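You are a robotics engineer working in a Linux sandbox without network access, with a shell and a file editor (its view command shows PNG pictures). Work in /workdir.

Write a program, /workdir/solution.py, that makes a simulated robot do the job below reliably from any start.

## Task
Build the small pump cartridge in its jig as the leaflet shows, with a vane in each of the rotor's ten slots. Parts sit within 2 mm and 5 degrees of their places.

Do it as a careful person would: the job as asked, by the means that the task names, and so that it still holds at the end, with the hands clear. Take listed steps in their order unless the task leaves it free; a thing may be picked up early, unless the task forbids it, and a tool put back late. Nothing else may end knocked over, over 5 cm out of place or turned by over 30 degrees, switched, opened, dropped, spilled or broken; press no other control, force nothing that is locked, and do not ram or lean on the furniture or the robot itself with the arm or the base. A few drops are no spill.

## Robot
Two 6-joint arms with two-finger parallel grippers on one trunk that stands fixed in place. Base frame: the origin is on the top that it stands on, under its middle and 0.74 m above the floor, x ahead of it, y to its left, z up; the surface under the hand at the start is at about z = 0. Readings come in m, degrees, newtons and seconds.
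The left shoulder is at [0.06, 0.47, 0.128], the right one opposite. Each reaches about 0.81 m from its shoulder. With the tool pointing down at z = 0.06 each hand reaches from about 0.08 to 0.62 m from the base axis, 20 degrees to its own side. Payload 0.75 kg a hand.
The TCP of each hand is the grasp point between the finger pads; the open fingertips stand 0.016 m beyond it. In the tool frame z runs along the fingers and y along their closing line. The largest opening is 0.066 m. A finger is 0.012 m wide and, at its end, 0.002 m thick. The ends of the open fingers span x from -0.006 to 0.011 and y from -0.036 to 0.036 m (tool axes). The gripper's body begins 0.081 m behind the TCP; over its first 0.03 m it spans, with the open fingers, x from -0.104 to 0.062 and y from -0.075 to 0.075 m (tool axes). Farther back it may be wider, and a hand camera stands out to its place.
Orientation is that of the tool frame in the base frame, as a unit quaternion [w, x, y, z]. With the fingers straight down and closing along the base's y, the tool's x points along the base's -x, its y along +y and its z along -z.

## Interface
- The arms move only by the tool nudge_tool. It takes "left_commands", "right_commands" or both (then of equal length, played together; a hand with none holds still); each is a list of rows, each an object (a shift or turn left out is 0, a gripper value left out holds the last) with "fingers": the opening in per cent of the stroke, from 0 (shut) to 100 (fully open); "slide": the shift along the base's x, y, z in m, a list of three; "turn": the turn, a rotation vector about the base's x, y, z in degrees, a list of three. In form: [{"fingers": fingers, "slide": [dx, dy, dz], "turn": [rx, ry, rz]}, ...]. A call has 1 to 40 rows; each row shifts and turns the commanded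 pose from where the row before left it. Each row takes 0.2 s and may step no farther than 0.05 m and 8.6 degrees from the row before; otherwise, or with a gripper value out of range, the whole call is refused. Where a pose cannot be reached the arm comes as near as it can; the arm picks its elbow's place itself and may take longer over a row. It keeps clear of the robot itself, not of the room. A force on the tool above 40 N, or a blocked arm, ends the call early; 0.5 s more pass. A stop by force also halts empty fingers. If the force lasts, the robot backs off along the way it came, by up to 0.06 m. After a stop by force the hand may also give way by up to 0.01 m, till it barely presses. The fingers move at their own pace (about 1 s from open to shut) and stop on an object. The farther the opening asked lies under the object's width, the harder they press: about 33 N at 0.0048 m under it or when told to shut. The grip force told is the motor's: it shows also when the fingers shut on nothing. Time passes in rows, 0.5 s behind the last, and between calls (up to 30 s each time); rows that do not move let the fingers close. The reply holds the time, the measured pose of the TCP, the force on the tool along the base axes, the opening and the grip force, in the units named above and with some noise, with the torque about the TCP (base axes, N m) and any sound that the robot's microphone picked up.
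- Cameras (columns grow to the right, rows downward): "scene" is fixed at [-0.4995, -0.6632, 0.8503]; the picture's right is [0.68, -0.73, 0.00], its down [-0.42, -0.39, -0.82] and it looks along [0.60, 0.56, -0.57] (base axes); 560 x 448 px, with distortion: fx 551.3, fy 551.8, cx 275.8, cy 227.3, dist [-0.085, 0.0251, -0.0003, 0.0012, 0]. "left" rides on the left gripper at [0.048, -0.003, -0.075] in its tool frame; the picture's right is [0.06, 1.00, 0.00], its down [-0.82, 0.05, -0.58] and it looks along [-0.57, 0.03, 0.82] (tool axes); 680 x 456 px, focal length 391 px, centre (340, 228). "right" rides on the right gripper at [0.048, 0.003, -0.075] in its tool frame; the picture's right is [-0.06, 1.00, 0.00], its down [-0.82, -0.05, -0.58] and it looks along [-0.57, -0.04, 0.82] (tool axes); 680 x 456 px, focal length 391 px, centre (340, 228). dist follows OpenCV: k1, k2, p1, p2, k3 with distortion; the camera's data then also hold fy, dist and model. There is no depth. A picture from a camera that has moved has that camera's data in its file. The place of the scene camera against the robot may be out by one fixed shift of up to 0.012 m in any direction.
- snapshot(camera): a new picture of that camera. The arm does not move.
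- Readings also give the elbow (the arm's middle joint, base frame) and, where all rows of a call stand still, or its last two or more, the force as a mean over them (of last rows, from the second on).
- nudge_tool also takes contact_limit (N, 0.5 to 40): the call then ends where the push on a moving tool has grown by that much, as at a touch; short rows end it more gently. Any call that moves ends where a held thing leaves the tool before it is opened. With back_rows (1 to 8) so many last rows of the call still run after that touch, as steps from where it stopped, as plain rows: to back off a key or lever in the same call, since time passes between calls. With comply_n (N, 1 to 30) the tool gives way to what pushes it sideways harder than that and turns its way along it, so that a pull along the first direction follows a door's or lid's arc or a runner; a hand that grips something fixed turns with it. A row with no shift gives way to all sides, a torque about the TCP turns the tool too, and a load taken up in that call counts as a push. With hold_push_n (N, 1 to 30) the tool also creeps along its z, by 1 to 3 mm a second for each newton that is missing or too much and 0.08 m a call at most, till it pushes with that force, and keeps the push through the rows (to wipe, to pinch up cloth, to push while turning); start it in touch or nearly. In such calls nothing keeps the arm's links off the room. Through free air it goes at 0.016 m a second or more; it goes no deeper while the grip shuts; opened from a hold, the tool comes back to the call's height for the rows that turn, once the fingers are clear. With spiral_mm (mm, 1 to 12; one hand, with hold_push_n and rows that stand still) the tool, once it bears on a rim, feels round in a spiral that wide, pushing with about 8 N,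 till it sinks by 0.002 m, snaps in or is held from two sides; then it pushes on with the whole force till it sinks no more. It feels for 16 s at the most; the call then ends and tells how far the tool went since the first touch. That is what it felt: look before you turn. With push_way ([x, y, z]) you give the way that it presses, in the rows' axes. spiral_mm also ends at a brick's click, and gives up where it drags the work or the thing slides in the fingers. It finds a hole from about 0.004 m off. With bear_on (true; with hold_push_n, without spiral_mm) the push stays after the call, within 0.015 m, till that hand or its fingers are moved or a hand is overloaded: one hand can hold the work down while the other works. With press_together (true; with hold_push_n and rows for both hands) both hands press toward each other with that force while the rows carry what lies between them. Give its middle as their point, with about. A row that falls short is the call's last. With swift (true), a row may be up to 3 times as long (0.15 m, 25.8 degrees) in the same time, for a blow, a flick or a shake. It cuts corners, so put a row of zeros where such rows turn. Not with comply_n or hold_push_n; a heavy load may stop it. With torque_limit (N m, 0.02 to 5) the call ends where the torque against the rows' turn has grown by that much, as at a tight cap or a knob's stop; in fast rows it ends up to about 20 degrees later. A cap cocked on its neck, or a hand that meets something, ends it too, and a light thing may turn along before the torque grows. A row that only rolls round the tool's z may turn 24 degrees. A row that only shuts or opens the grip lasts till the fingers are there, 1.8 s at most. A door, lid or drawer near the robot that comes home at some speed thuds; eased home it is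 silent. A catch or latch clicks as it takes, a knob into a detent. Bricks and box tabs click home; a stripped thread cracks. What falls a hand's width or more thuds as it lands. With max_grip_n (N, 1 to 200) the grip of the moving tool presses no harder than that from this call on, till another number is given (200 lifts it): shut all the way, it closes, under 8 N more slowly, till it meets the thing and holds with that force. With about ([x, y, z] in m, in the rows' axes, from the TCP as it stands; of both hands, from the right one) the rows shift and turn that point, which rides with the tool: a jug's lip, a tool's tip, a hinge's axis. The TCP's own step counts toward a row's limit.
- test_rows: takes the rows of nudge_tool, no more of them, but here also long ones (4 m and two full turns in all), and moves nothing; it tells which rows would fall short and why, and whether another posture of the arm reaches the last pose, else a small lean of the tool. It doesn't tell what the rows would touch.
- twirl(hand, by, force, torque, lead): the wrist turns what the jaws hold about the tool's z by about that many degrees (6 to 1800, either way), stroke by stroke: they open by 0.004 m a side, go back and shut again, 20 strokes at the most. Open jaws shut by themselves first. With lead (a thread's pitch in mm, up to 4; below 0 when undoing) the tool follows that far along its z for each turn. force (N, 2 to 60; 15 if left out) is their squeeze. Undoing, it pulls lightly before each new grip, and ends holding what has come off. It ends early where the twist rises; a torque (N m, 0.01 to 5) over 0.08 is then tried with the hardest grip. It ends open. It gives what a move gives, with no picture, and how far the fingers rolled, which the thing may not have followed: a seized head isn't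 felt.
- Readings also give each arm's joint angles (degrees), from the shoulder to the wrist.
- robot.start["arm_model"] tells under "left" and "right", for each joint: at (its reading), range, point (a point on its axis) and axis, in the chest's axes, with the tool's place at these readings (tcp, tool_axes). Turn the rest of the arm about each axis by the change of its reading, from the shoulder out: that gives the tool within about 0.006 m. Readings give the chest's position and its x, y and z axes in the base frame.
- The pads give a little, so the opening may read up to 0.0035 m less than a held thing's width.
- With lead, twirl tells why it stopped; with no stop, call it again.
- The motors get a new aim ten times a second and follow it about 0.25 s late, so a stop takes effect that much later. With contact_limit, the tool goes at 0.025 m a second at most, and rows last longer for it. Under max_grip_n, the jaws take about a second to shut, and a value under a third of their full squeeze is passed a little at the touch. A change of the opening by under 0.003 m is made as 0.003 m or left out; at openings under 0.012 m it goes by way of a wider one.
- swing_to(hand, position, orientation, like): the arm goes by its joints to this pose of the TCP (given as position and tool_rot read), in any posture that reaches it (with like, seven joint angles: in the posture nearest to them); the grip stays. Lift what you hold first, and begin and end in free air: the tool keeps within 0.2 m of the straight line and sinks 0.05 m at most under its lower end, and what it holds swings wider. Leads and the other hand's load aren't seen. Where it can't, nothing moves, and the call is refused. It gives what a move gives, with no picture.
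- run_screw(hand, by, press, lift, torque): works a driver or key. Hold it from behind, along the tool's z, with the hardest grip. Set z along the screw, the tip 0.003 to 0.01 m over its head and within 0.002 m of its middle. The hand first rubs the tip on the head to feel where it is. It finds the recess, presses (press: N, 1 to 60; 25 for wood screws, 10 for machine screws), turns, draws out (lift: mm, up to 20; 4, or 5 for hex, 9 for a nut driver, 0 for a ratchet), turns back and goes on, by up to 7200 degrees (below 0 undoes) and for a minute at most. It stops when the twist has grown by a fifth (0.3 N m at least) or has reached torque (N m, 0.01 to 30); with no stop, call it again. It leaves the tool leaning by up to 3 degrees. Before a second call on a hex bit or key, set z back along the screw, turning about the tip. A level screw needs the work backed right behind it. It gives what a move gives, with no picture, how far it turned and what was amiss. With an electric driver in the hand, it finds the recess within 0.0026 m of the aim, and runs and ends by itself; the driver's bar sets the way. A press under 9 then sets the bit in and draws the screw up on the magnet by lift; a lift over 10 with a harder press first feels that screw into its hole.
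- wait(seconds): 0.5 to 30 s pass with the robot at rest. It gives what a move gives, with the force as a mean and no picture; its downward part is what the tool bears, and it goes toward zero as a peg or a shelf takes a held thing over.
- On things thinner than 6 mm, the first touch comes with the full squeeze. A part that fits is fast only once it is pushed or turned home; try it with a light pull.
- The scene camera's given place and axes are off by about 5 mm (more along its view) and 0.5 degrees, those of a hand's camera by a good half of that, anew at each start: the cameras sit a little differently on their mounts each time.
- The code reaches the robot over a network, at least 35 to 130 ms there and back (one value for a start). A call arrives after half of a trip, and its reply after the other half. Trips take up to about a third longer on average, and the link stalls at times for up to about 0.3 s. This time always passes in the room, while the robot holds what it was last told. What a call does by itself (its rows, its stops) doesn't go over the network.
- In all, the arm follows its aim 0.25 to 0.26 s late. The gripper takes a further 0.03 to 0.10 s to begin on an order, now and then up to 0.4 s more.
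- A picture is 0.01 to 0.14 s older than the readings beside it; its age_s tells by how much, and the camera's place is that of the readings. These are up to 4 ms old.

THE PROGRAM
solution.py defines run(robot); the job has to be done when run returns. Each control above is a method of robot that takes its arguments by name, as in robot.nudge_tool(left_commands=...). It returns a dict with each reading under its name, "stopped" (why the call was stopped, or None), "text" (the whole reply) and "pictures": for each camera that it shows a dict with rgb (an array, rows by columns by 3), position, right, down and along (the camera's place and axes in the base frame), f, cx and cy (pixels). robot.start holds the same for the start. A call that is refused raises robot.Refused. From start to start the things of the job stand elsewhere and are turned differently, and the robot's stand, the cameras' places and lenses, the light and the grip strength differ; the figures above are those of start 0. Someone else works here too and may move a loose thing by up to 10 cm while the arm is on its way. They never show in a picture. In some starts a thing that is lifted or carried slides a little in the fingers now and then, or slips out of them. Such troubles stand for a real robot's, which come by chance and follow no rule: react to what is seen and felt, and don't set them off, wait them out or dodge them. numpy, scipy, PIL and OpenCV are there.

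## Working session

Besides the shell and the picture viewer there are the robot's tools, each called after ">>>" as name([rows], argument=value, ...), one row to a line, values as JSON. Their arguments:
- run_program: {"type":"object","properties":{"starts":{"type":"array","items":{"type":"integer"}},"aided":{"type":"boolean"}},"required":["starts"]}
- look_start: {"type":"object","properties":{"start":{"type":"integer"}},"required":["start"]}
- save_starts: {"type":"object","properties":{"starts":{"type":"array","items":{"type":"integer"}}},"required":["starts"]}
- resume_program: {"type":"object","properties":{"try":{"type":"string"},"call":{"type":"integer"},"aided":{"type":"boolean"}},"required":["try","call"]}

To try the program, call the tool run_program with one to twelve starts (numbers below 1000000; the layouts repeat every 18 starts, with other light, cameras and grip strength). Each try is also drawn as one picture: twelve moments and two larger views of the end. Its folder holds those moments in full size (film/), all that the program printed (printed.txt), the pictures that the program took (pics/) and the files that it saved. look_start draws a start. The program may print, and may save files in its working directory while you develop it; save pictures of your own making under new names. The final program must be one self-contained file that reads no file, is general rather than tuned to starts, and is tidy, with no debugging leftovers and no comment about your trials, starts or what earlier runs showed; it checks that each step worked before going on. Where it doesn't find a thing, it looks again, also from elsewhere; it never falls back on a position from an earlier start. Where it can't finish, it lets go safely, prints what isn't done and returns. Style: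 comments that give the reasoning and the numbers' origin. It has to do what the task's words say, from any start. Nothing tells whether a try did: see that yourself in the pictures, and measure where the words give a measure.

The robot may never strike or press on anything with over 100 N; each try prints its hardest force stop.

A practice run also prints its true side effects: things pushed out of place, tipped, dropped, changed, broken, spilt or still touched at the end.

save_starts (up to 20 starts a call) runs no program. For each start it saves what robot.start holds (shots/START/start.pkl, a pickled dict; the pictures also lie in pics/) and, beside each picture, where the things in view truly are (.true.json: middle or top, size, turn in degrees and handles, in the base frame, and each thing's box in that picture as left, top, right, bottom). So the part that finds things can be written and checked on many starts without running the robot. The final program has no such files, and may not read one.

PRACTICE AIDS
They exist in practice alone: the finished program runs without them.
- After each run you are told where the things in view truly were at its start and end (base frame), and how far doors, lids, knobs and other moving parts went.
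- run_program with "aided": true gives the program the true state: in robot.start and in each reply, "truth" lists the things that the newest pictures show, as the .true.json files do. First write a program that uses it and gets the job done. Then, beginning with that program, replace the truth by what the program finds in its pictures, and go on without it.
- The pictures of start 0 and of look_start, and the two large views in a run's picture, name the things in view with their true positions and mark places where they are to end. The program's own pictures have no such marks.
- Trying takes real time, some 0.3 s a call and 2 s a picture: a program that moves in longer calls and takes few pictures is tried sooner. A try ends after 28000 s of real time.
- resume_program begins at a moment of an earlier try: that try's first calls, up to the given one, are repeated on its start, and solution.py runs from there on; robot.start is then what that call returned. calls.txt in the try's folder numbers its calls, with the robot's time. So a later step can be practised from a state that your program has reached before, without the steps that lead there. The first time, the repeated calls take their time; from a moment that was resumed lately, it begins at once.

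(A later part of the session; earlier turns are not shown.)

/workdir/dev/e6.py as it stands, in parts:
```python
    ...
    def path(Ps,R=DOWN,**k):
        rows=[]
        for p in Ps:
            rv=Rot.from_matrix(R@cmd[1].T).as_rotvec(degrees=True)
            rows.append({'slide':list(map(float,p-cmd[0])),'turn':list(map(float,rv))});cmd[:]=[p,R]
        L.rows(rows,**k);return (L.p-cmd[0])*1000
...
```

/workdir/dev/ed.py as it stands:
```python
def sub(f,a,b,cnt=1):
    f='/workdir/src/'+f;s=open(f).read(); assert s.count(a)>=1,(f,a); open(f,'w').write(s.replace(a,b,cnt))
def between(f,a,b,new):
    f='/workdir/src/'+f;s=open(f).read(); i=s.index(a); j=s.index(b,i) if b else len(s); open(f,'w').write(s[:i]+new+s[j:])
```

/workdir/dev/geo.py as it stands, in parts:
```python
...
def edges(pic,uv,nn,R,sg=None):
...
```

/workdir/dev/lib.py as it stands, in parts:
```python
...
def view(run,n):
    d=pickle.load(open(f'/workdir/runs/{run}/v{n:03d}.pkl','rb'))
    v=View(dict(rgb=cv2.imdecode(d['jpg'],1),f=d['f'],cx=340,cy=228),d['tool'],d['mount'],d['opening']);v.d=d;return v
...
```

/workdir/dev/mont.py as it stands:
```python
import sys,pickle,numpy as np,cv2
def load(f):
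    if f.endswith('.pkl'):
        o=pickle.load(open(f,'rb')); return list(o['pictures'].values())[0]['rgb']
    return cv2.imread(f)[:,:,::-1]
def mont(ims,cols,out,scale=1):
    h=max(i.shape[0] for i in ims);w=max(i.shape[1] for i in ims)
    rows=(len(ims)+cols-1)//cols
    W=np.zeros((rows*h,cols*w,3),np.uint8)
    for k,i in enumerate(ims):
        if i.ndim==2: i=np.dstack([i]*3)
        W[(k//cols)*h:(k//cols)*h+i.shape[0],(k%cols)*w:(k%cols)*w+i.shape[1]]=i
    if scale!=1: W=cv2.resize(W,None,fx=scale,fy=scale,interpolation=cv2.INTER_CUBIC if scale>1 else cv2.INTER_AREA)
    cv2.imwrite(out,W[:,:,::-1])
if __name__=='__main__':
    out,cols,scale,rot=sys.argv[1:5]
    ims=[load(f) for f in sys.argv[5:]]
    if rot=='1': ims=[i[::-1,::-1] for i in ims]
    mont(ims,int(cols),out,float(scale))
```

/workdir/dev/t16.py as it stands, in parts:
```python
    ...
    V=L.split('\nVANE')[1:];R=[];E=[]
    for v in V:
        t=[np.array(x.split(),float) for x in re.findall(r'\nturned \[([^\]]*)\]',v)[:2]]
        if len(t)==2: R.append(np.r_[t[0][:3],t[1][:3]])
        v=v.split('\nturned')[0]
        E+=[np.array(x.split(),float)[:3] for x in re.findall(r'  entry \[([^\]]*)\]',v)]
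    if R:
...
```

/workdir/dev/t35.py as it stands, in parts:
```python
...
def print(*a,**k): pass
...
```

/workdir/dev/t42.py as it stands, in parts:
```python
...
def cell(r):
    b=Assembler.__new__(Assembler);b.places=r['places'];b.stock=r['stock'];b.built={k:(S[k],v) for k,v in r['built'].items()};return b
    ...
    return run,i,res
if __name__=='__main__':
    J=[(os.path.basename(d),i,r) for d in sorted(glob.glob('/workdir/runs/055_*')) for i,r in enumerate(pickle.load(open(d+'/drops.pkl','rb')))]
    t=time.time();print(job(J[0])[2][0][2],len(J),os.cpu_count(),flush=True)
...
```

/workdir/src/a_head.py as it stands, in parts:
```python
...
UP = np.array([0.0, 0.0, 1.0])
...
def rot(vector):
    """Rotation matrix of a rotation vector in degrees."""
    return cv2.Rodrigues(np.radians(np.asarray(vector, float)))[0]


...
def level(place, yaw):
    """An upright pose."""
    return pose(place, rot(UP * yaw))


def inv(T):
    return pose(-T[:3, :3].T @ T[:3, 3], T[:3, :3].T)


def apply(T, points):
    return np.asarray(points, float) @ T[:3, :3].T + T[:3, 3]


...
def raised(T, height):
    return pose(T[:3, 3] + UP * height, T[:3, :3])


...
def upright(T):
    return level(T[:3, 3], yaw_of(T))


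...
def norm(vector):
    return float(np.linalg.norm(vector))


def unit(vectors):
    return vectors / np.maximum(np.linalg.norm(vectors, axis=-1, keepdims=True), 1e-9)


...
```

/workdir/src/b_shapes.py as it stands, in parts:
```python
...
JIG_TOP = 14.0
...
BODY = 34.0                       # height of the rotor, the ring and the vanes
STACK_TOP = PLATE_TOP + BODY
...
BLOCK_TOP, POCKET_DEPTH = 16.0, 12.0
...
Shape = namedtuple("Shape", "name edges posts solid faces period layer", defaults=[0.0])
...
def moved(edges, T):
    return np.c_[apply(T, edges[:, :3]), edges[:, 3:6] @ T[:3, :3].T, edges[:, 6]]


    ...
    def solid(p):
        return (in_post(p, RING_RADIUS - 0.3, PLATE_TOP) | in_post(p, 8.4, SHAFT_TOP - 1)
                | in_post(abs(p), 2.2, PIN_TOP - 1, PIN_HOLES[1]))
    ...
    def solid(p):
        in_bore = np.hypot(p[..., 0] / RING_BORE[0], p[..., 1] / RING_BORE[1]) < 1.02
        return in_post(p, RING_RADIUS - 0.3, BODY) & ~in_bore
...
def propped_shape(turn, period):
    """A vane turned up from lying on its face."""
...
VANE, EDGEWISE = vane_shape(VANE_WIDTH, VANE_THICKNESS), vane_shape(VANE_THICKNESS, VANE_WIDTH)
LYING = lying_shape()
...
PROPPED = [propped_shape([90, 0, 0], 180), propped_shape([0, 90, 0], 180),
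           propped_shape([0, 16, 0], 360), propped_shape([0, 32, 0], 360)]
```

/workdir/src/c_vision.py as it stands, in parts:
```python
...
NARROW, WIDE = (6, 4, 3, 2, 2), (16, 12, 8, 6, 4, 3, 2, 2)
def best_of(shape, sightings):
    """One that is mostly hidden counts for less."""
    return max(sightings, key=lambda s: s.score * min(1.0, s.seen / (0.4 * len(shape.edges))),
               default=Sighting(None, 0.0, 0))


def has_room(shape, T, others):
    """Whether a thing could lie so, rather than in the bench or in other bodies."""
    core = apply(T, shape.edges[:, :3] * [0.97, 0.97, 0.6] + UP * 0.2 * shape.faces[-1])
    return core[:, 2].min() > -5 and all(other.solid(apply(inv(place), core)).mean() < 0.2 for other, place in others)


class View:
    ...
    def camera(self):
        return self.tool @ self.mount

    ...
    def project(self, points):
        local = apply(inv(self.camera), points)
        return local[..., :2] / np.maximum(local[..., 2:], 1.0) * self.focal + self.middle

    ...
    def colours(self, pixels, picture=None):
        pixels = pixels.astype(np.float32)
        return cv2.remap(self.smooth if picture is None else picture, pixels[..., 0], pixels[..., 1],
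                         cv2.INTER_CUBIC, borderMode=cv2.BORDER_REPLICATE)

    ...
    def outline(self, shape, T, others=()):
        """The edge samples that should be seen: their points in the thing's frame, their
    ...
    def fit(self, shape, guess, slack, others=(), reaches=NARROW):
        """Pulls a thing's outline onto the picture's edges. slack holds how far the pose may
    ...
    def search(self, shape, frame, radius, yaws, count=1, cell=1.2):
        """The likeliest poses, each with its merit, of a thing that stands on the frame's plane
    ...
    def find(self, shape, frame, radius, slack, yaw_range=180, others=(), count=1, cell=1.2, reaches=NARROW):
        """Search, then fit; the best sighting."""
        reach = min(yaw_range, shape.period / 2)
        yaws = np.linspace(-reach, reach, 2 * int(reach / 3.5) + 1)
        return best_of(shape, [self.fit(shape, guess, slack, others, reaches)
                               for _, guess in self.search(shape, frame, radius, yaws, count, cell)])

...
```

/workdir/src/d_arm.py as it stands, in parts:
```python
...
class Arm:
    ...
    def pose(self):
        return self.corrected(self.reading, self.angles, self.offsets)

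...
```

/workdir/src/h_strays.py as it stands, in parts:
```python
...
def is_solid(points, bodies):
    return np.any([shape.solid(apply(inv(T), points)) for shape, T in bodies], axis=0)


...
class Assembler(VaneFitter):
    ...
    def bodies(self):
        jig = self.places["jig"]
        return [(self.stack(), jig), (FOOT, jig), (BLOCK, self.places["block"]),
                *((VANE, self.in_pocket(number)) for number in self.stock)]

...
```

```bash
cd /workdir/dev; cat > t43.py <<'E'
from lib import *
import os
R=pickle.load(open('/tmp/c42.pkl','rb'));NM=['flat','edge','end','l16','l32']
D={}
def cls(t):
    h=(t['foot_top_z'][1]-t['foot_top_z'][0])*1000
    if t['tilt']<30: return 'end'
    if abs(t['tilt']-90)>8: return 'lean'
    return 'edge' if h>7 else 'flat'
SHAPES=[LYING]+PROPPED
tp={};fp=[]
for run,i,res in R:
    if run not in D: D[run]=pickle.load(open(f'/workdir/runs/{run}/drops.pkl','rb'))
    r=D[run][i];jig=r['places']['jig']
    tj=np.array([round((jig[0,3]-20)/50)*50+20,round(jig[1,3]/50)*50,0]);off=jig[:3,3]-tj
    allv=[t for rr in D[run][:i+1] for n,T in rr['views'] for t in T]
    for vi,((n,C,dt),(n2,T)) in enumerate(zip(res,r['views'])):
        C=[c for c in C if c[3]>=50 and c[4]>0.62]
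        mid=lambda c:apply(c[1],SHAPES[c[0]].edges[:,:3].mean(0))
        d=lambda c,t:norm((mid(c)-off-np.array(t['centre'])*1000)*[1,1,.5])
        t=r['truth']
        if t is not None:
            near=sorted([c for c in C if d(c,t)<16],key=lambda c:-c[2])
            tp.setdefault((cls(t),run[9:],i),[]).append('%d:%s%.2f'%(n,NM[near[0][0]],near[0][2]) if near else '%d:-'%n)
        for c in C:
            if c[2]>0.42 and all(d(c,t)>22 for t in allv): fp.append((round(c[2],2),run[9:],n,vi,NM[c[0]],int(c[3]),np.round(mid(c)-off),round(float(c[4]),2)))
for k in sorted(tp):
    v=tp[k];sc=[float(x[-4:]) if x[-1]!='-' else 0 for x in v]
    if k[0]!='flat' or max(sc[:2])<.5 or any('flat' not in x and s>.42 for x,s in zip(v,sc)): print(k,' '.join(v))
print(len(tp),'false',len(fp),'of views',sum(len(x[2]) for x in R))
for nm in NM: print(nm,np.histogram([f[0] for f in fp if f[4]==nm],[.42,.5,.55,.6,.7,1])[0])
for f in sorted(fp,key=lambda f:-f[0])[:int(sys.argv[1]) if len(sys.argv)>1 else 15]: print(f)
E
sleep 280; cat /tmp/bash_jobs.1000/24f6944c020f/stdout; ls -la /tmp/c42.pkl
```

```text
5.106528997421265 79 2
759.3788139820099
-rw-r--r-- 1 agent agent 2399425 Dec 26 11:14 /tmp/c42.pkl
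```

```bash
cd /workdir/dev; python3 t43.py 14
```

```text
('edge', '12', 4) 61:edge0.48 62:- 63:edge0.27 64:edge0.82
('edge', '13', 9) 83:- 84:l160.43 85:l160.49 86:l160.33
('edge', '15', 1) 45:- 46:- 47:- 48:-
('edge', '5', 4) 50:- 51:end0.46 52:- 53:-
('edge', '7', 4) 58:l160.48 59:l320.49 60:l320.41 61:flat0.38
('end', '0', 2) 48:- 49:l160.34 50:- 51:-
('end', '0', 8) 74:- 75:- 76:- 77:end0.67
('end', '12', 1) 46:end0.47 47:end0.61 48:end0.63 49:end0.57
('end', '15', 9) 83:end0.67 84:l320.56 85:end0.51 86:end0.38
('end', '2', 4) 54:- 55:- 56:- 57:-
('end', '7', 7) 71:l320.62 72:l160.50 73:end0.59 74:end0.64
('flat', '0', 0) 40:l320.60 41:flat0.75 42:flat0.70 43:flat0.60
('flat', '0', 9) 79:l320.80 80:l160.73 81:flat0.72 82:flat0.86
('flat', '12', 0) 41:l160.71 42:flat0.69 43:flat0.80 44:flat0.79
('flat', '12', 8) 81:flat0.84 82:- 83:l160.77 84:flat0.67
('flat', '13', 0) 40:flat0.76 41:l160.78 42:flat0.77 43:flat0.69
('flat', '13', 1) 45:- 46:- 47:flat0.72 48:-
('flat', '13', 2) 50:flat0.82 51:flat0.81 52:l160.73 53:flat0.58
('flat', '13', 4) 60:flat0.67 61:flat0.86 62:flat0.83 63:l160.70
('flat', '15', 3) 55:l160.67 56:flat0.77 57:flat0.73 58:flat0.69
('flat', '15', 5) 65:flat0.68 66:flat0.69 67:l160.69 68:l160.66
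('flat', '15', 7) 75:l160.66 76:flat0.63 77:flat0.62 78:flat0.63
('flat', '2', 1) 39:flat0.63 40:flat0.75 41:flat0.82 42:l160.77
('flat', '2', 3) 49:l160.71 50:flat0.78 51:flat0.76 52:flat0.84
('flat', '2', 6) 64:flat0.78 65:- 66:l160.80 67:flat0.68
('flat', '5', 7) 65:flat0.67 66:flat0.57 67:l160.58 68:flat0.82
('flat', '5', 8) 70:- 71:flat0.85 72:l160.65 73:flat0.61
('flat', '5', 9) 75:flat0.60 76:- 77:l160.65 78:flat0.57
('flat', '7', 0) 38:l160.72 39:flat0.78 40:l320.41 41:flat0.67
('flat', '7', 3) 53:- 54:- 55:- 56:-
('flat', '7', 9) 81:flat0.63 82:flat0.58 83:l320.60 84:flat0.62
('flat', '9', 0) 44:l160.81 45:flat0.76 46:flat0.82 47:flat0.76
('flat', '9', 5) 69:l160.79 70:flat0.88 71:flat0.81 72:flat0.77
('flat', '9', 6) 74:flat0.66 75:flat0.79 76:l160.66 77:flat0.68
('flat', '9', 7) 79:l160.79 80:- 81:l160.71 82:flat0.71
('flat', '9', 9) 87:flat0.87 88:l160.68 89:l160.85 90:flat0.79
('lean', '12', 7) 76:l320.76 77:end0.46 78:l320.68 79:l320.67
('lean', '2', 2) 44:l320.76 45:l320.66 46:l320.65 47:l320.59
('lean', '2', 8) 74:l320.79 75:l160.78 76:end0.54 77:l160.88
71 false 1331 of views 298
flat [72 13  8  9  0]
edge [128  70  74 114  55]
end [128  57  56  93  88]
l16 [103  24  24  14  22]
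l32 [89 39 19 17 15]
(0.99, '12', 52, 1, 'edge', 157, array([280., 194.,  71.]), 0.97)
(0.98, '2', 50, 1, 'edge', 80, array([301., 186.,  19.]), 0.94)
(0.98, '2', 52, 3, 'edge', 80, array([225., 174.,  19.]), 0.95)
(0.97, '15', 65, 0, 'end', 80, array([315.,  61.,  31.]), 0.92)
(0.97, '7', 43, 0, 'edge', 80, array([336., 218.,   5.]), 0.91)
(0.97, '7', 78, 2, 'end', 82, array([337., 197.,  17.]), 0.91)
(0.96, '12', 52, 1, 'edge', 133, array([279., 181.,  71.]), 0.96)
(0.96, '15', 40, 0, 'end', 160, array([ 485., -114.,   17.]), 0.93)
(0.96, '15', 40, 0, 'end', 160, array([ 475., -115.,   17.]), 0.92)
(0.96, '2', 75, 1, 'end', 80, array([225., 157.,  31.]), 0.95)
(0.96, '7', 53, 0, 'edge', 80, array([337., 224.,   5.]), 0.91)
(0.96, '7', 63, 0, 'edge', 80, array([335., 222.,   5.]), 0.91)
(0.96, '7', 76, 0, 'edge', 80, array([335., 220.,   5.]), 0.91)
(0.96, '7', 81, 0, 'edge', 80, array([335., 223.,   5.]), 0.91)
```

```bash
cd /workdir; cat > dev/e.py <<'E'
from ed import *
between('b_shapes.py','def propped_shape','def combined','''def propped_shape(turn, period):
    """A vane tipped over from standing on its end."""
    T = pose(axes=rot(turn)) @ pose(-UP * BODY / 2)
    heights = apply(T, VANE.edges[:, :3])[:, 2]
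    T, top = raised(T, -heights.min()), np.ptp(heights)
    faces, step = np.linspace(0, top, int(top / 3) + 2, retstep=True)
    return Shape("vane", moved(VANE.edges, T), [], lambda p: VANE.solid(apply(inv(T), p)), faces, period, step / 2)


''')
between('b_shapes.py','PROPPED = ',None,'''PROPPED = [propped_shape([0, 90, 0], 180), propped_shape([0, 0, 0], 180),
           propped_shape([74, 0, 0], 360), propped_shape([58, 0, 0], 360)]
''')
E
cd dev; python3 e.py; cat > t44.py <<'E'
from t42 import *
SL=[10,10,.5,3,3,10]
def cls(t):
    h=(t['foot_top_z'][1]-t['foot_top_z'][0])*1000
    if t['tilt']<30: return 'end'
    if abs(t['tilt']-90)>8: return 'lean'
    return 'edge' if h>7 else 'flat'
def job(a):
    run,i,r=a;b=cell(r);res=[];V=[view(run,n) for n,T in r['views']]
    jig, block, others = upright(b.places["jig"]), upright(b.places["block"]), b.bodies();point=r['point']
    if r['truth'] and norm((np.array(r['truth']['centre'])*1000-point)[:2])>140: point=np.array(r['truth']['centre'])*1000
    bench = level((*point[:2], jig[2, 3]), 0)
    beds = (raised(jig, STACK_TOP), 46), (raised(jig, JIG_TOP), 80), (raised(block, BLOCK_TOP), 80), (bench, 170)
    for vi,v in enumerate(V[:2]):
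      for k,shape in enumerate(SHAPES):
        for bed,radius in beds:
            if k==0: continue
            for rank,(m,guess) in enumerate(v.search(shape,bed,radius,np.arange(0,shape.period,9),10,1.3)):
                if (bed is bench or is_solid(apply(guess,-2*UP),others)) and has_room(shape,guess,others):
                    s=v.fit(shape,guess,SL,others)
                    if s.score<.3: continue
                    def col(v,s):
                        P_=shape.edges[:,:3];c=np.median(v.colours(v.project(apply(s.pose,(P_+P_.mean(0))/2))[None])[0],0);return c.min()/c.max()
                    o=[(w,s if w is v else best_of(shape,[w.fit(shape,s.pose,SL,others),w.find(shape,upright(s.pose),5,SL,8,others,cell=1.0)])) for w in V]
                    res.append(dict(k=k,vi=vi,rank=rank,pose=s.pose,sc=[x.score for w,x in o],seen=[x.seen for w,x in o],col=[col(w,x) for w,x in o],poses=[x.pose for w,x in o]))
    return run,i,res
if __name__=='__main__':
    J=[(os.path.basename(d),i,r) for d in sorted(glob.glob('/workdir/runs/055_*')) for i,r in enumerate(pickle.load(open(d+'/drops.pkl','rb')))]
    J=[j for j in J if j[2]['truth'] and (cls(j[2]['truth'])!='flat' or j[1]==0)]
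    t=time.time();print(len(J),flush=True)
    with mp.Pool(2) as p: R=p.map(job,J,1)
    pickle.dump(R,open('/tmp/c44.pkl','wb'));print(time.time()-t)
E
cat > t45.py <<'E'
from t44 import *
R=pickle.load(open('/tmp/c44.pkl','rb'));FP=[]
f=lambda x:' '.join('%.2f'%a for a in x)
for run,i,res in R:
    D=pickle.load(open(f'/workdir/runs/{run}/drops.pkl','rb'));r=D[i];jig=r['places']['jig']
    off=jig[:3,3]-np.array([round((jig[0,3]-20)/50)*50+20,round(jig[1,3]/50)*50,0])
    allv=[t for rr in D[:i+1] for n,T in rr['views'] for t in T]
    mid=lambda c:apply(c['pose'],SHAPES[c['k']].edges[:,:3].mean(0))
    d=lambda c,t:norm((mid(c)-off-np.array(t['centre'])*1000)*[1,1,.5])
    key=lambda c:-min(c['sc'][:2])
    near=sorted([c for c in res if d(c,r['truth'])<16],key=key)
    print(cls(r['truth']),run[9:],r['views'][0][0],*[('|',NM[c['k']],'v%d r%d'%(c['vi'],c['rank']),f(c['sc']),'col %.2f'%c['col'][c['vi']]) for c in near[:1]][0] if near else '-')
    for c in sorted([c for c in res if all(d(c,t)>22 for t in allv) and min(c['seen'][:2])>=50],key=key)[:2]:
        if -key(c)>.45: print('      false',NM[c['k']],f(c['sc']),c['seen'][:2],f(c['col'][:2]),np.round(mid(c)-off))
E
export OMP_NUM_THREADS=1 OPENBLAS_NUM_THREADS=1; timeout 560 python3 t44.py && python3 t45.py
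```

```text
22
277.4394385814667
flat 0 40 | l16 v0 r0 0.56 0.60 0.61 0.55 col 0.97
      false end 0.58 0.60 0.00 0.10 [149, 129] 0.95 0.94 [153. -44.  17.]
      false end 0.58 0.63 0.00 0.15 [143, 133] 0.96 0.96 [166. -40.  17.]
end 0 48 | l16 v0 r4 0.38 0.31 0.40 0.39 col 0.40
      false edge 0.62 0.47 0.72 0.13 [123, 116] 0.96 0.46 [225. -99.   5.]
end 0 74 | end v1 r3 0.58 0.65 0.59 0.71 col 0.52
      false edge 0.61 0.60 0.56 0.58 [126, 149] 0.95 0.98 [ 201. -191.   19.]
      false edge 0.57 0.63 0.61 0.59 [126, 149] 0.96 0.97 [ 215. -187.   19.]
flat 12 41 | l16 v0 r0 0.66 0.65 0.79 0.67 col 0.96
      false edge 0.84 0.82 0.00 0.19 [76, 72] 0.37 0.39 [278. -17.   5.]
      false edge 0.67 0.70 0.58 0.29 [149, 123] 0.55 0.99 [283. -84.  22.]
end 12 46 | end v0 r0 0.60 0.67 0.69 0.68 col 0.98
edge 12 61 | edge v1 r0 0.79 0.64 0.82 0.82 col 0.97
      false edge 0.61 0.58 0.59 0.53 [109, 149] 0.98 0.99 [290. -24.  21.]
      false edge 0.57 0.54 0.31 0.56 [149, 149] 0.99 0.99 [281. -19.  21.]
lean 12 76 | l32 v0 r1 0.64 0.56 0.65 0.57 col 0.97
      false edge 0.61 0.63 0.62 0.57 [149, 149] 0.98 0.99 [281. -22.  21.]
      false end 0.56 0.67 0.00 0.41 [139, 133] 0.98 0.99 [265. -14.  33.]
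flat 13 40 | l16 v0 r0 0.57 0.66 0.57 0.54 col 0.97
      false end 0.47 0.53 0.32 0.41 [115, 118] 0.46 0.50 [ 239. -144.   35.]
edge 13 83 | edge v1 r2 0.46 0.73 0.79 0.50 col 0.92
flat 15 40 | l16 v0 r0 0.50 0.54 0.53 0.45 col 0.99
edge 15 45 -
end 15 83 | end v1 r1 0.61 0.59 0.54 0.67 col 0.99
flat 2 34 | l32 v0 r0 0.52 0.67 0.68 0.60 col 0.98
lean 2 44 | l32 v0 r0 0.66 0.63 0.59 0.65 col 0.98
      false edge 0.59 0.67 0.56 0.00 [124, 149] 0.95 0.97 [270.  29.   5.]
      false edge 0.57 0.66 0.84 0.00 [123, 149] 0.93 0.97 [270.  42.   5.]
end 2 54 | end v1 r6 0.68 0.68 0.65 0.64 col 0.64
lean 2 74 | l16 v0 r1 0.71 0.67 0.57 0.73 col 0.99
flat 5 34 | l16 v1 r0 0.62 0.54 0.61 0.60 col 0.88
edge 5 50 | edge v1 r4 0.56 0.60 0.66 0.67 col 0.73
      false edge 0.59 0.57 0.62 0.38 [126, 123] 0.89 0.51 [263. -31.  20.]
flat 7 38 | l16 v0 r3 0.60 0.50 0.59 0.50 col 0.98
      false edge 0.55 0.57 0.00 0.30 [121, 130] 0.98 0.98 [182. 105.  22.]
edge 7 58 | l32 v1 r0 0.53 0.43 0.41 0.44 col 0.95
      false end 0.65 0.77 0.00 0.00 [76, 78] 0.91 0.91 [321. 164.  31.]
      false l32 0.57 0.69 0.17 0.08 [112, 112] 0.94 0.93 [292.  75.  10.]
end 7 71 | end v0 r0 0.58 0.76 0.70 0.67 col 0.94
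      false l16 0.49 0.46 0.60 0.00 [116, 116] 0.91 0.93 [352.  82.   6.]
flat 9 44 | l16 v0 r0 0.81 0.61 0.75 0.67 col 0.96
```

```bash
cd /workdir/dev; cat > t46.py <<'E'
from t44 import *
R=pickle.load(open('/tmp/c44.pkl','rb'));FP=[]
f=lambda x:' '.join('%.2f'%a for a in x)
def bar(view,shape,T):
    points = apply(T, shape.edges[:, :3]); middle = points.mean(0)
    axis = np.linalg.svd(points - middle, full_matrices=False)[2][0]
    side = unit(np.cross(axis, view.camera[:3, 3] - middle))
    width = ((points - middle) @ side).max()
    lines = middle + np.outer(np.arange(-14, 15, 2), axis) + np.multiply.outer(np.array([-width-1.5,-width/2,width/2, width+1.5]), side)[:, None]
    c=view.colours(view.project(lines))
    l,a,b,r=np.median(c,axis=1);s=(a+b)/2
    return min(norm(l-a),norm(r-b))/norm(s),s.min()/s.max()
for run,i,res in R:
    D=pickle.load(open(f'/workdir/runs/{run}/drops.pkl','rb'));r=D[i];jig=r['places']['jig'];V=[view(run,n) for n,T in r['views']]
    off=jig[:3,3]-np.array([round((jig[0,3]-20)/50)*50+20,round(jig[1,3]/50)*50,0])
    allv=[t for rr in D[:i+1] for n,T in rr['views'] for t in T]
    mid=lambda c:apply(c['pose'],SHAPES[c['k']].edges[:,:3].mean(0))
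    d=lambda c,t:norm((mid(c)-off-np.array(t['centre'])*1000)*[1,1,.5])
    key=lambda c:-min(c['sc'][:2])
    B=lambda c,n:np.array([bar(v,SHAPES[c['k']],T) for v,T in zip(V[:n],c['poses'])])
    near=sorted([c for c in res if d(c,r['truth'])<16],key=key)
    if near and cls(r['truth'])!='flat': c=near[0];print(cls(r['truth']),run[9:],r['views'][0][0],NM[c['k']],f(c['sc']),'bar',f(B(c,4)[:,0]),'col',f(B(c,4)[:,1]))
    for c in sorted([c for c in res if all(d(c,t)>22 for t in allv) and min(c['seen'][:2])>=50],key=key):
        if -key(c)>.42: FP.append((B(c,2)[:,0].min(),B(c,2)[:,1].min(),run[9:],r['views'][0][0],NM[c['k']],f(c['sc']),np.round(mid(c)-off)))
print(len(FP),np.histogram([x[0] for x in FP if x[1]>.5],[0,.02,.04,.06,.08,.1,.15,9])[0])
for x in sorted(FP,key=lambda x:-x[0]):
    if x[1]>.5 and x[0]>.04: print('%.2f %.2f'%x[:2],*x[2:])
E
python3 t46.py
```

```text
end 0 48 l16 0.38 0.31 0.40 0.39 bar 0.05 0.04 0.05 0.05 col 0.40 0.34 0.38 0.39
end 0 74 end 0.58 0.65 0.59 0.71 bar 0.24 0.28 0.29 0.28 col 0.77 0.51 0.86 0.86
end 12 46 end 0.60 0.67 0.69 0.68 bar 0.09 0.01 0.30 0.27 col 0.97 0.95 0.98 0.99
edge 12 61 edge 0.79 0.64 0.82 0.82 bar 0.35 0.54 0.49 0.40 col 0.94 0.95 0.98 0.97
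lean 12 76 l32 0.64 0.56 0.65 0.57 bar 0.09 0.02 0.20 0.28 col 0.97 0.95 0.96 0.96
edge 13 83 edge 0.46 0.73 0.79 0.50 bar 0.17 0.15 0.07 0.09 col 0.98 0.96 0.96 0.98
end 15 83 end 0.61 0.59 0.54 0.67 bar 0.14 0.95 0.44 0.03 col 0.96 1.00 0.99 0.99
lean 2 44 l32 0.66 0.63 0.59 0.65 bar 0.11 0.28 0.17 0.15 col 0.97 0.98 0.97 0.97
end 2 54 end 0.68 0.68 0.65 0.64 bar 0.15 0.23 0.41 0.17 col 0.62 0.63 0.79 0.62
lean 2 74 l16 0.71 0.67 0.57 0.73 bar 0.10 0.27 0.32 0.27 col 0.99 0.99 0.99 0.99
edge 5 50 edge 0.56 0.60 0.66 0.67 bar 0.12 0.06 0.43 0.42 col 0.91 0.81 0.90 0.91
edge 7 58 l32 0.53 0.43 0.41 0.44 bar 0.11 0.60 0.15 0.13 col 0.94 0.94 0.94 0.93
end 7 71 end 0.58 0.76 0.70 0.67 bar 0.35 0.21 0.21 0.14 col 0.94 0.94 0.97 0.96
64 [ 6  3  4 14  8 10  8]
0.26 0.53 0 48 end 0.60 0.42 0.47 0.56 [ 221. -138.   31.]
0.25 0.91 7 38 l16 0.45 0.50 0.47 0.59 [353.  80.   6.]
0.19 0.96 13 83 edge 0.43 0.43 0.24 0.00 [296.  35.  71.]
0.18 0.94 12 41 end 0.66 0.43 0.00 0.48 [271.  -8.  17.]
0.17 0.91 7 71 l16 0.49 0.46 0.60 0.00 [352.  82.   6.]
0.16 0.86 12 41 end 0.60 0.53 0.00 0.38 [272.  -9.  17.]
0.15 0.93 12 41 end 0.71 0.52 0.17 0.24 [301. -27.  17.]
0.15 0.55 12 61 end 0.43 0.48 0.67 0.41 [ 208. -100.   33.]
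0.15 0.53 0 74 end 0.47 0.45 0.51 0.38 [ 182. -148.   31.]
0.14 0.93 7 58 l32 0.57 0.69 0.17 0.08 [292.  75.  10.]
0.13 0.98 12 76 edge 0.56 0.67 0.62 0.57 [285. -25.  21.]
0.13 0.96 12 76 edge 0.61 0.63 0.62 0.57 [281. -22.  21.]
0.13 0.96 12 76 edge 0.55 0.63 0.67 0.57 [289. -27.  21.]
0.13 0.96 12 76 end 0.61 0.53 0.61 0.62 [295. -32.  33.]
0.12 0.96 12 76 edge 0.58 0.51 0.60 0.58 [296. -32.  21.]
0.11 0.95 0 40 end 0.58 0.56 0.08 0.18 [176. -37.  17.]
0.11 0.96 12 76 edge 0.53 0.63 0.61 0.55 [269. -14.  21.]
0.11 0.96 0 40 end 0.58 0.63 0.00 0.15 [166. -40.  17.]
0.10 0.85 12 61 edge 0.44 0.46 0.00 0.00 [220.  99.  19.]
0.09 0.95 0 40 edge 0.65 0.54 0.15 0.37 [154. -42.   5.]
0.09 0.95 12 76 end 0.56 0.67 0.00 0.41 [265. -14.  33.]
0.09 0.92 5 34 edge 0.43 0.48 0.33 0.00 [216.  94.  19.]
0.09 0.54 5 50 edge 0.59 0.57 0.62 0.38 [263. -31.  20.]
0.09 0.89 2 44 edge 0.57 0.66 0.84 0.00 [270.  42.   5.]
0.09 0.91 2 44 edge 0.59 0.67 0.56 0.00 [270.  29.   5.]
0.08 0.59 12 41 edge 0.53 0.52 0.26 0.59 [291. -22.   5.]
0.08 0.95 0 40 edge 0.59 0.51 0.00 0.36 [169. -37.   5.]
0.08 0.96 0 40 edge 0.63 0.57 0.00 0.47 [176. -35.   5.]
0.08 0.90 0 40 end 0.58 0.60 0.00 0.10 [153. -44.  17.]
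0.08 0.55 12 41 edge 0.74 0.60 0.50 0.42 [302. -54.  22.]
0.08 0.53 12 41 edge 0.67 0.70 0.58 0.29 [283. -84.  22.]
0.07 0.53 12 41 edge 0.77 0.66 0.59 0.32 [292. -69.  22.]
0.07 0.59 12 41 edge 0.64 0.55 0.35 0.55 [293. -24.   5.]
0.07 0.95 12 61 edge 0.62 0.53 0.60 0.57 [283. -22.  21.]
0.07 0.94 12 61 edge 0.51 0.46 0.29 0.46 [266. -12.  21.]
0.07 0.97 12 61 edge 0.57 0.54 0.31 0.56 [281. -19.  21.]
0.07 0.97 12 61 edge 0.43 0.56 0.29 0.45 [266. -10.  21.]
0.07 0.96 0 74 edge 0.57 0.63 0.61 0.59 [ 215. -187.   19.]
0.06 0.96 0 74 edge 0.61 0.60 0.56 0.58 [ 201. -191.   19.]
0.06 0.96 0 74 edge 0.57 0.55 0.58 0.57 [ 205. -188.   19.]
0.06 0.97 12 61 edge 0.61 0.58 0.59 0.53 [290. -24.  21.]
0.05 0.78 12 61 l32 0.50 0.52 0.00 0.00 [229. 101.  24.]
0.05 0.91 7 58 l16 0.45 0.45 0.36 0.07 [285. 107.  72.]
0.04 0.96 7 38 edge 0.55 0.57 0.00 0.30 [182. 105.  22.]
```

```bash
cd /workdir/dev; python3 - <<'E'
s=open('t44.py').read()
s=s.replace("    for vi,v in enumerate(V[:2]):\n","""    for v in V:
        px=[v.outline(sh,v.fit(sh,T,[5,5,3,.5,.5,3],others,WIDE).pose,others)[1] for sh,T in others[1:3]]
        for p in np.vstack(px): cv2.circle(v.free,tuple(np.round(p).astype(int)),5,0,-1)
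    for vi,v in enumerate(V[:2]):
""").replace("j[1]==0)]","j[1] in (0,5))]")
open('t44.py','w').write(s)
E
export OMP_NUM_THREADS=1 OPENBLAS_NUM_THREADS=1; timeout 570 python3 t44.py && python3 t45.py | grep -v '^flat'
```

```text
29
297.6299877166748
end 0 48 | l32 v1 r1 0.12 0.31 0.16 0.09 col 0.75
end 0 74 | end v1 r2 0.56 0.43 0.42 0.70 col 0.51
end 12 46 | end v0 r0 0.60 0.67 0.69 0.68 col 0.98
edge 12 61 | edge v1 r2 0.50 0.46 0.40 0.56 col 0.45
      false l32 0.52 0.50 0.00 0.00 [64, 68] 0.79 0.78 [244.  90.  24.]
lean 12 76 | end v1 r1 0.55 0.53 0.67 0.44 col 0.95
edge 13 83 | edge v1 r2 0.46 0.73 0.79 0.50 col 0.92
edge 15 45 -
end 15 83 | end v1 r1 0.61 0.59 0.54 0.67 col 0.99
lean 2 44 | l16 v1 r8 0.70 0.64 0.54 0.61 col 0.98
end 2 54 | end v1 r3 0.11 0.48 0.21 0.06 col 0.45
lean 2 74 | l16 v0 r1 0.71 0.67 0.57 0.73 col 0.99
edge 5 50 | edge v1 r0 0.33 0.45 0.66 0.61 col 0.88
edge 7 58 | edge v1 r9 0.89 0.63 0.53 0.47 col 0.97
      false l32 0.57 0.69 0.17 0.03 [112, 112] 0.94 0.93 [292.  75.  10.]
      false l16 0.47 0.61 0.22 0.42 [116, 117] 0.91 0.91 [304. 162.  72.]
      false l16 0.47 0.46 0.54 0.51 [116, 116] 0.92 0.92 [352.  82.   6.]
end 7 71 | end v0 r0 0.58 0.76 0.70 0.67 col 0.94
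      false l16 0.49 0.46 0.60 0.00 [116, 116] 0.91 0.93 [352.  82.   6.]
```

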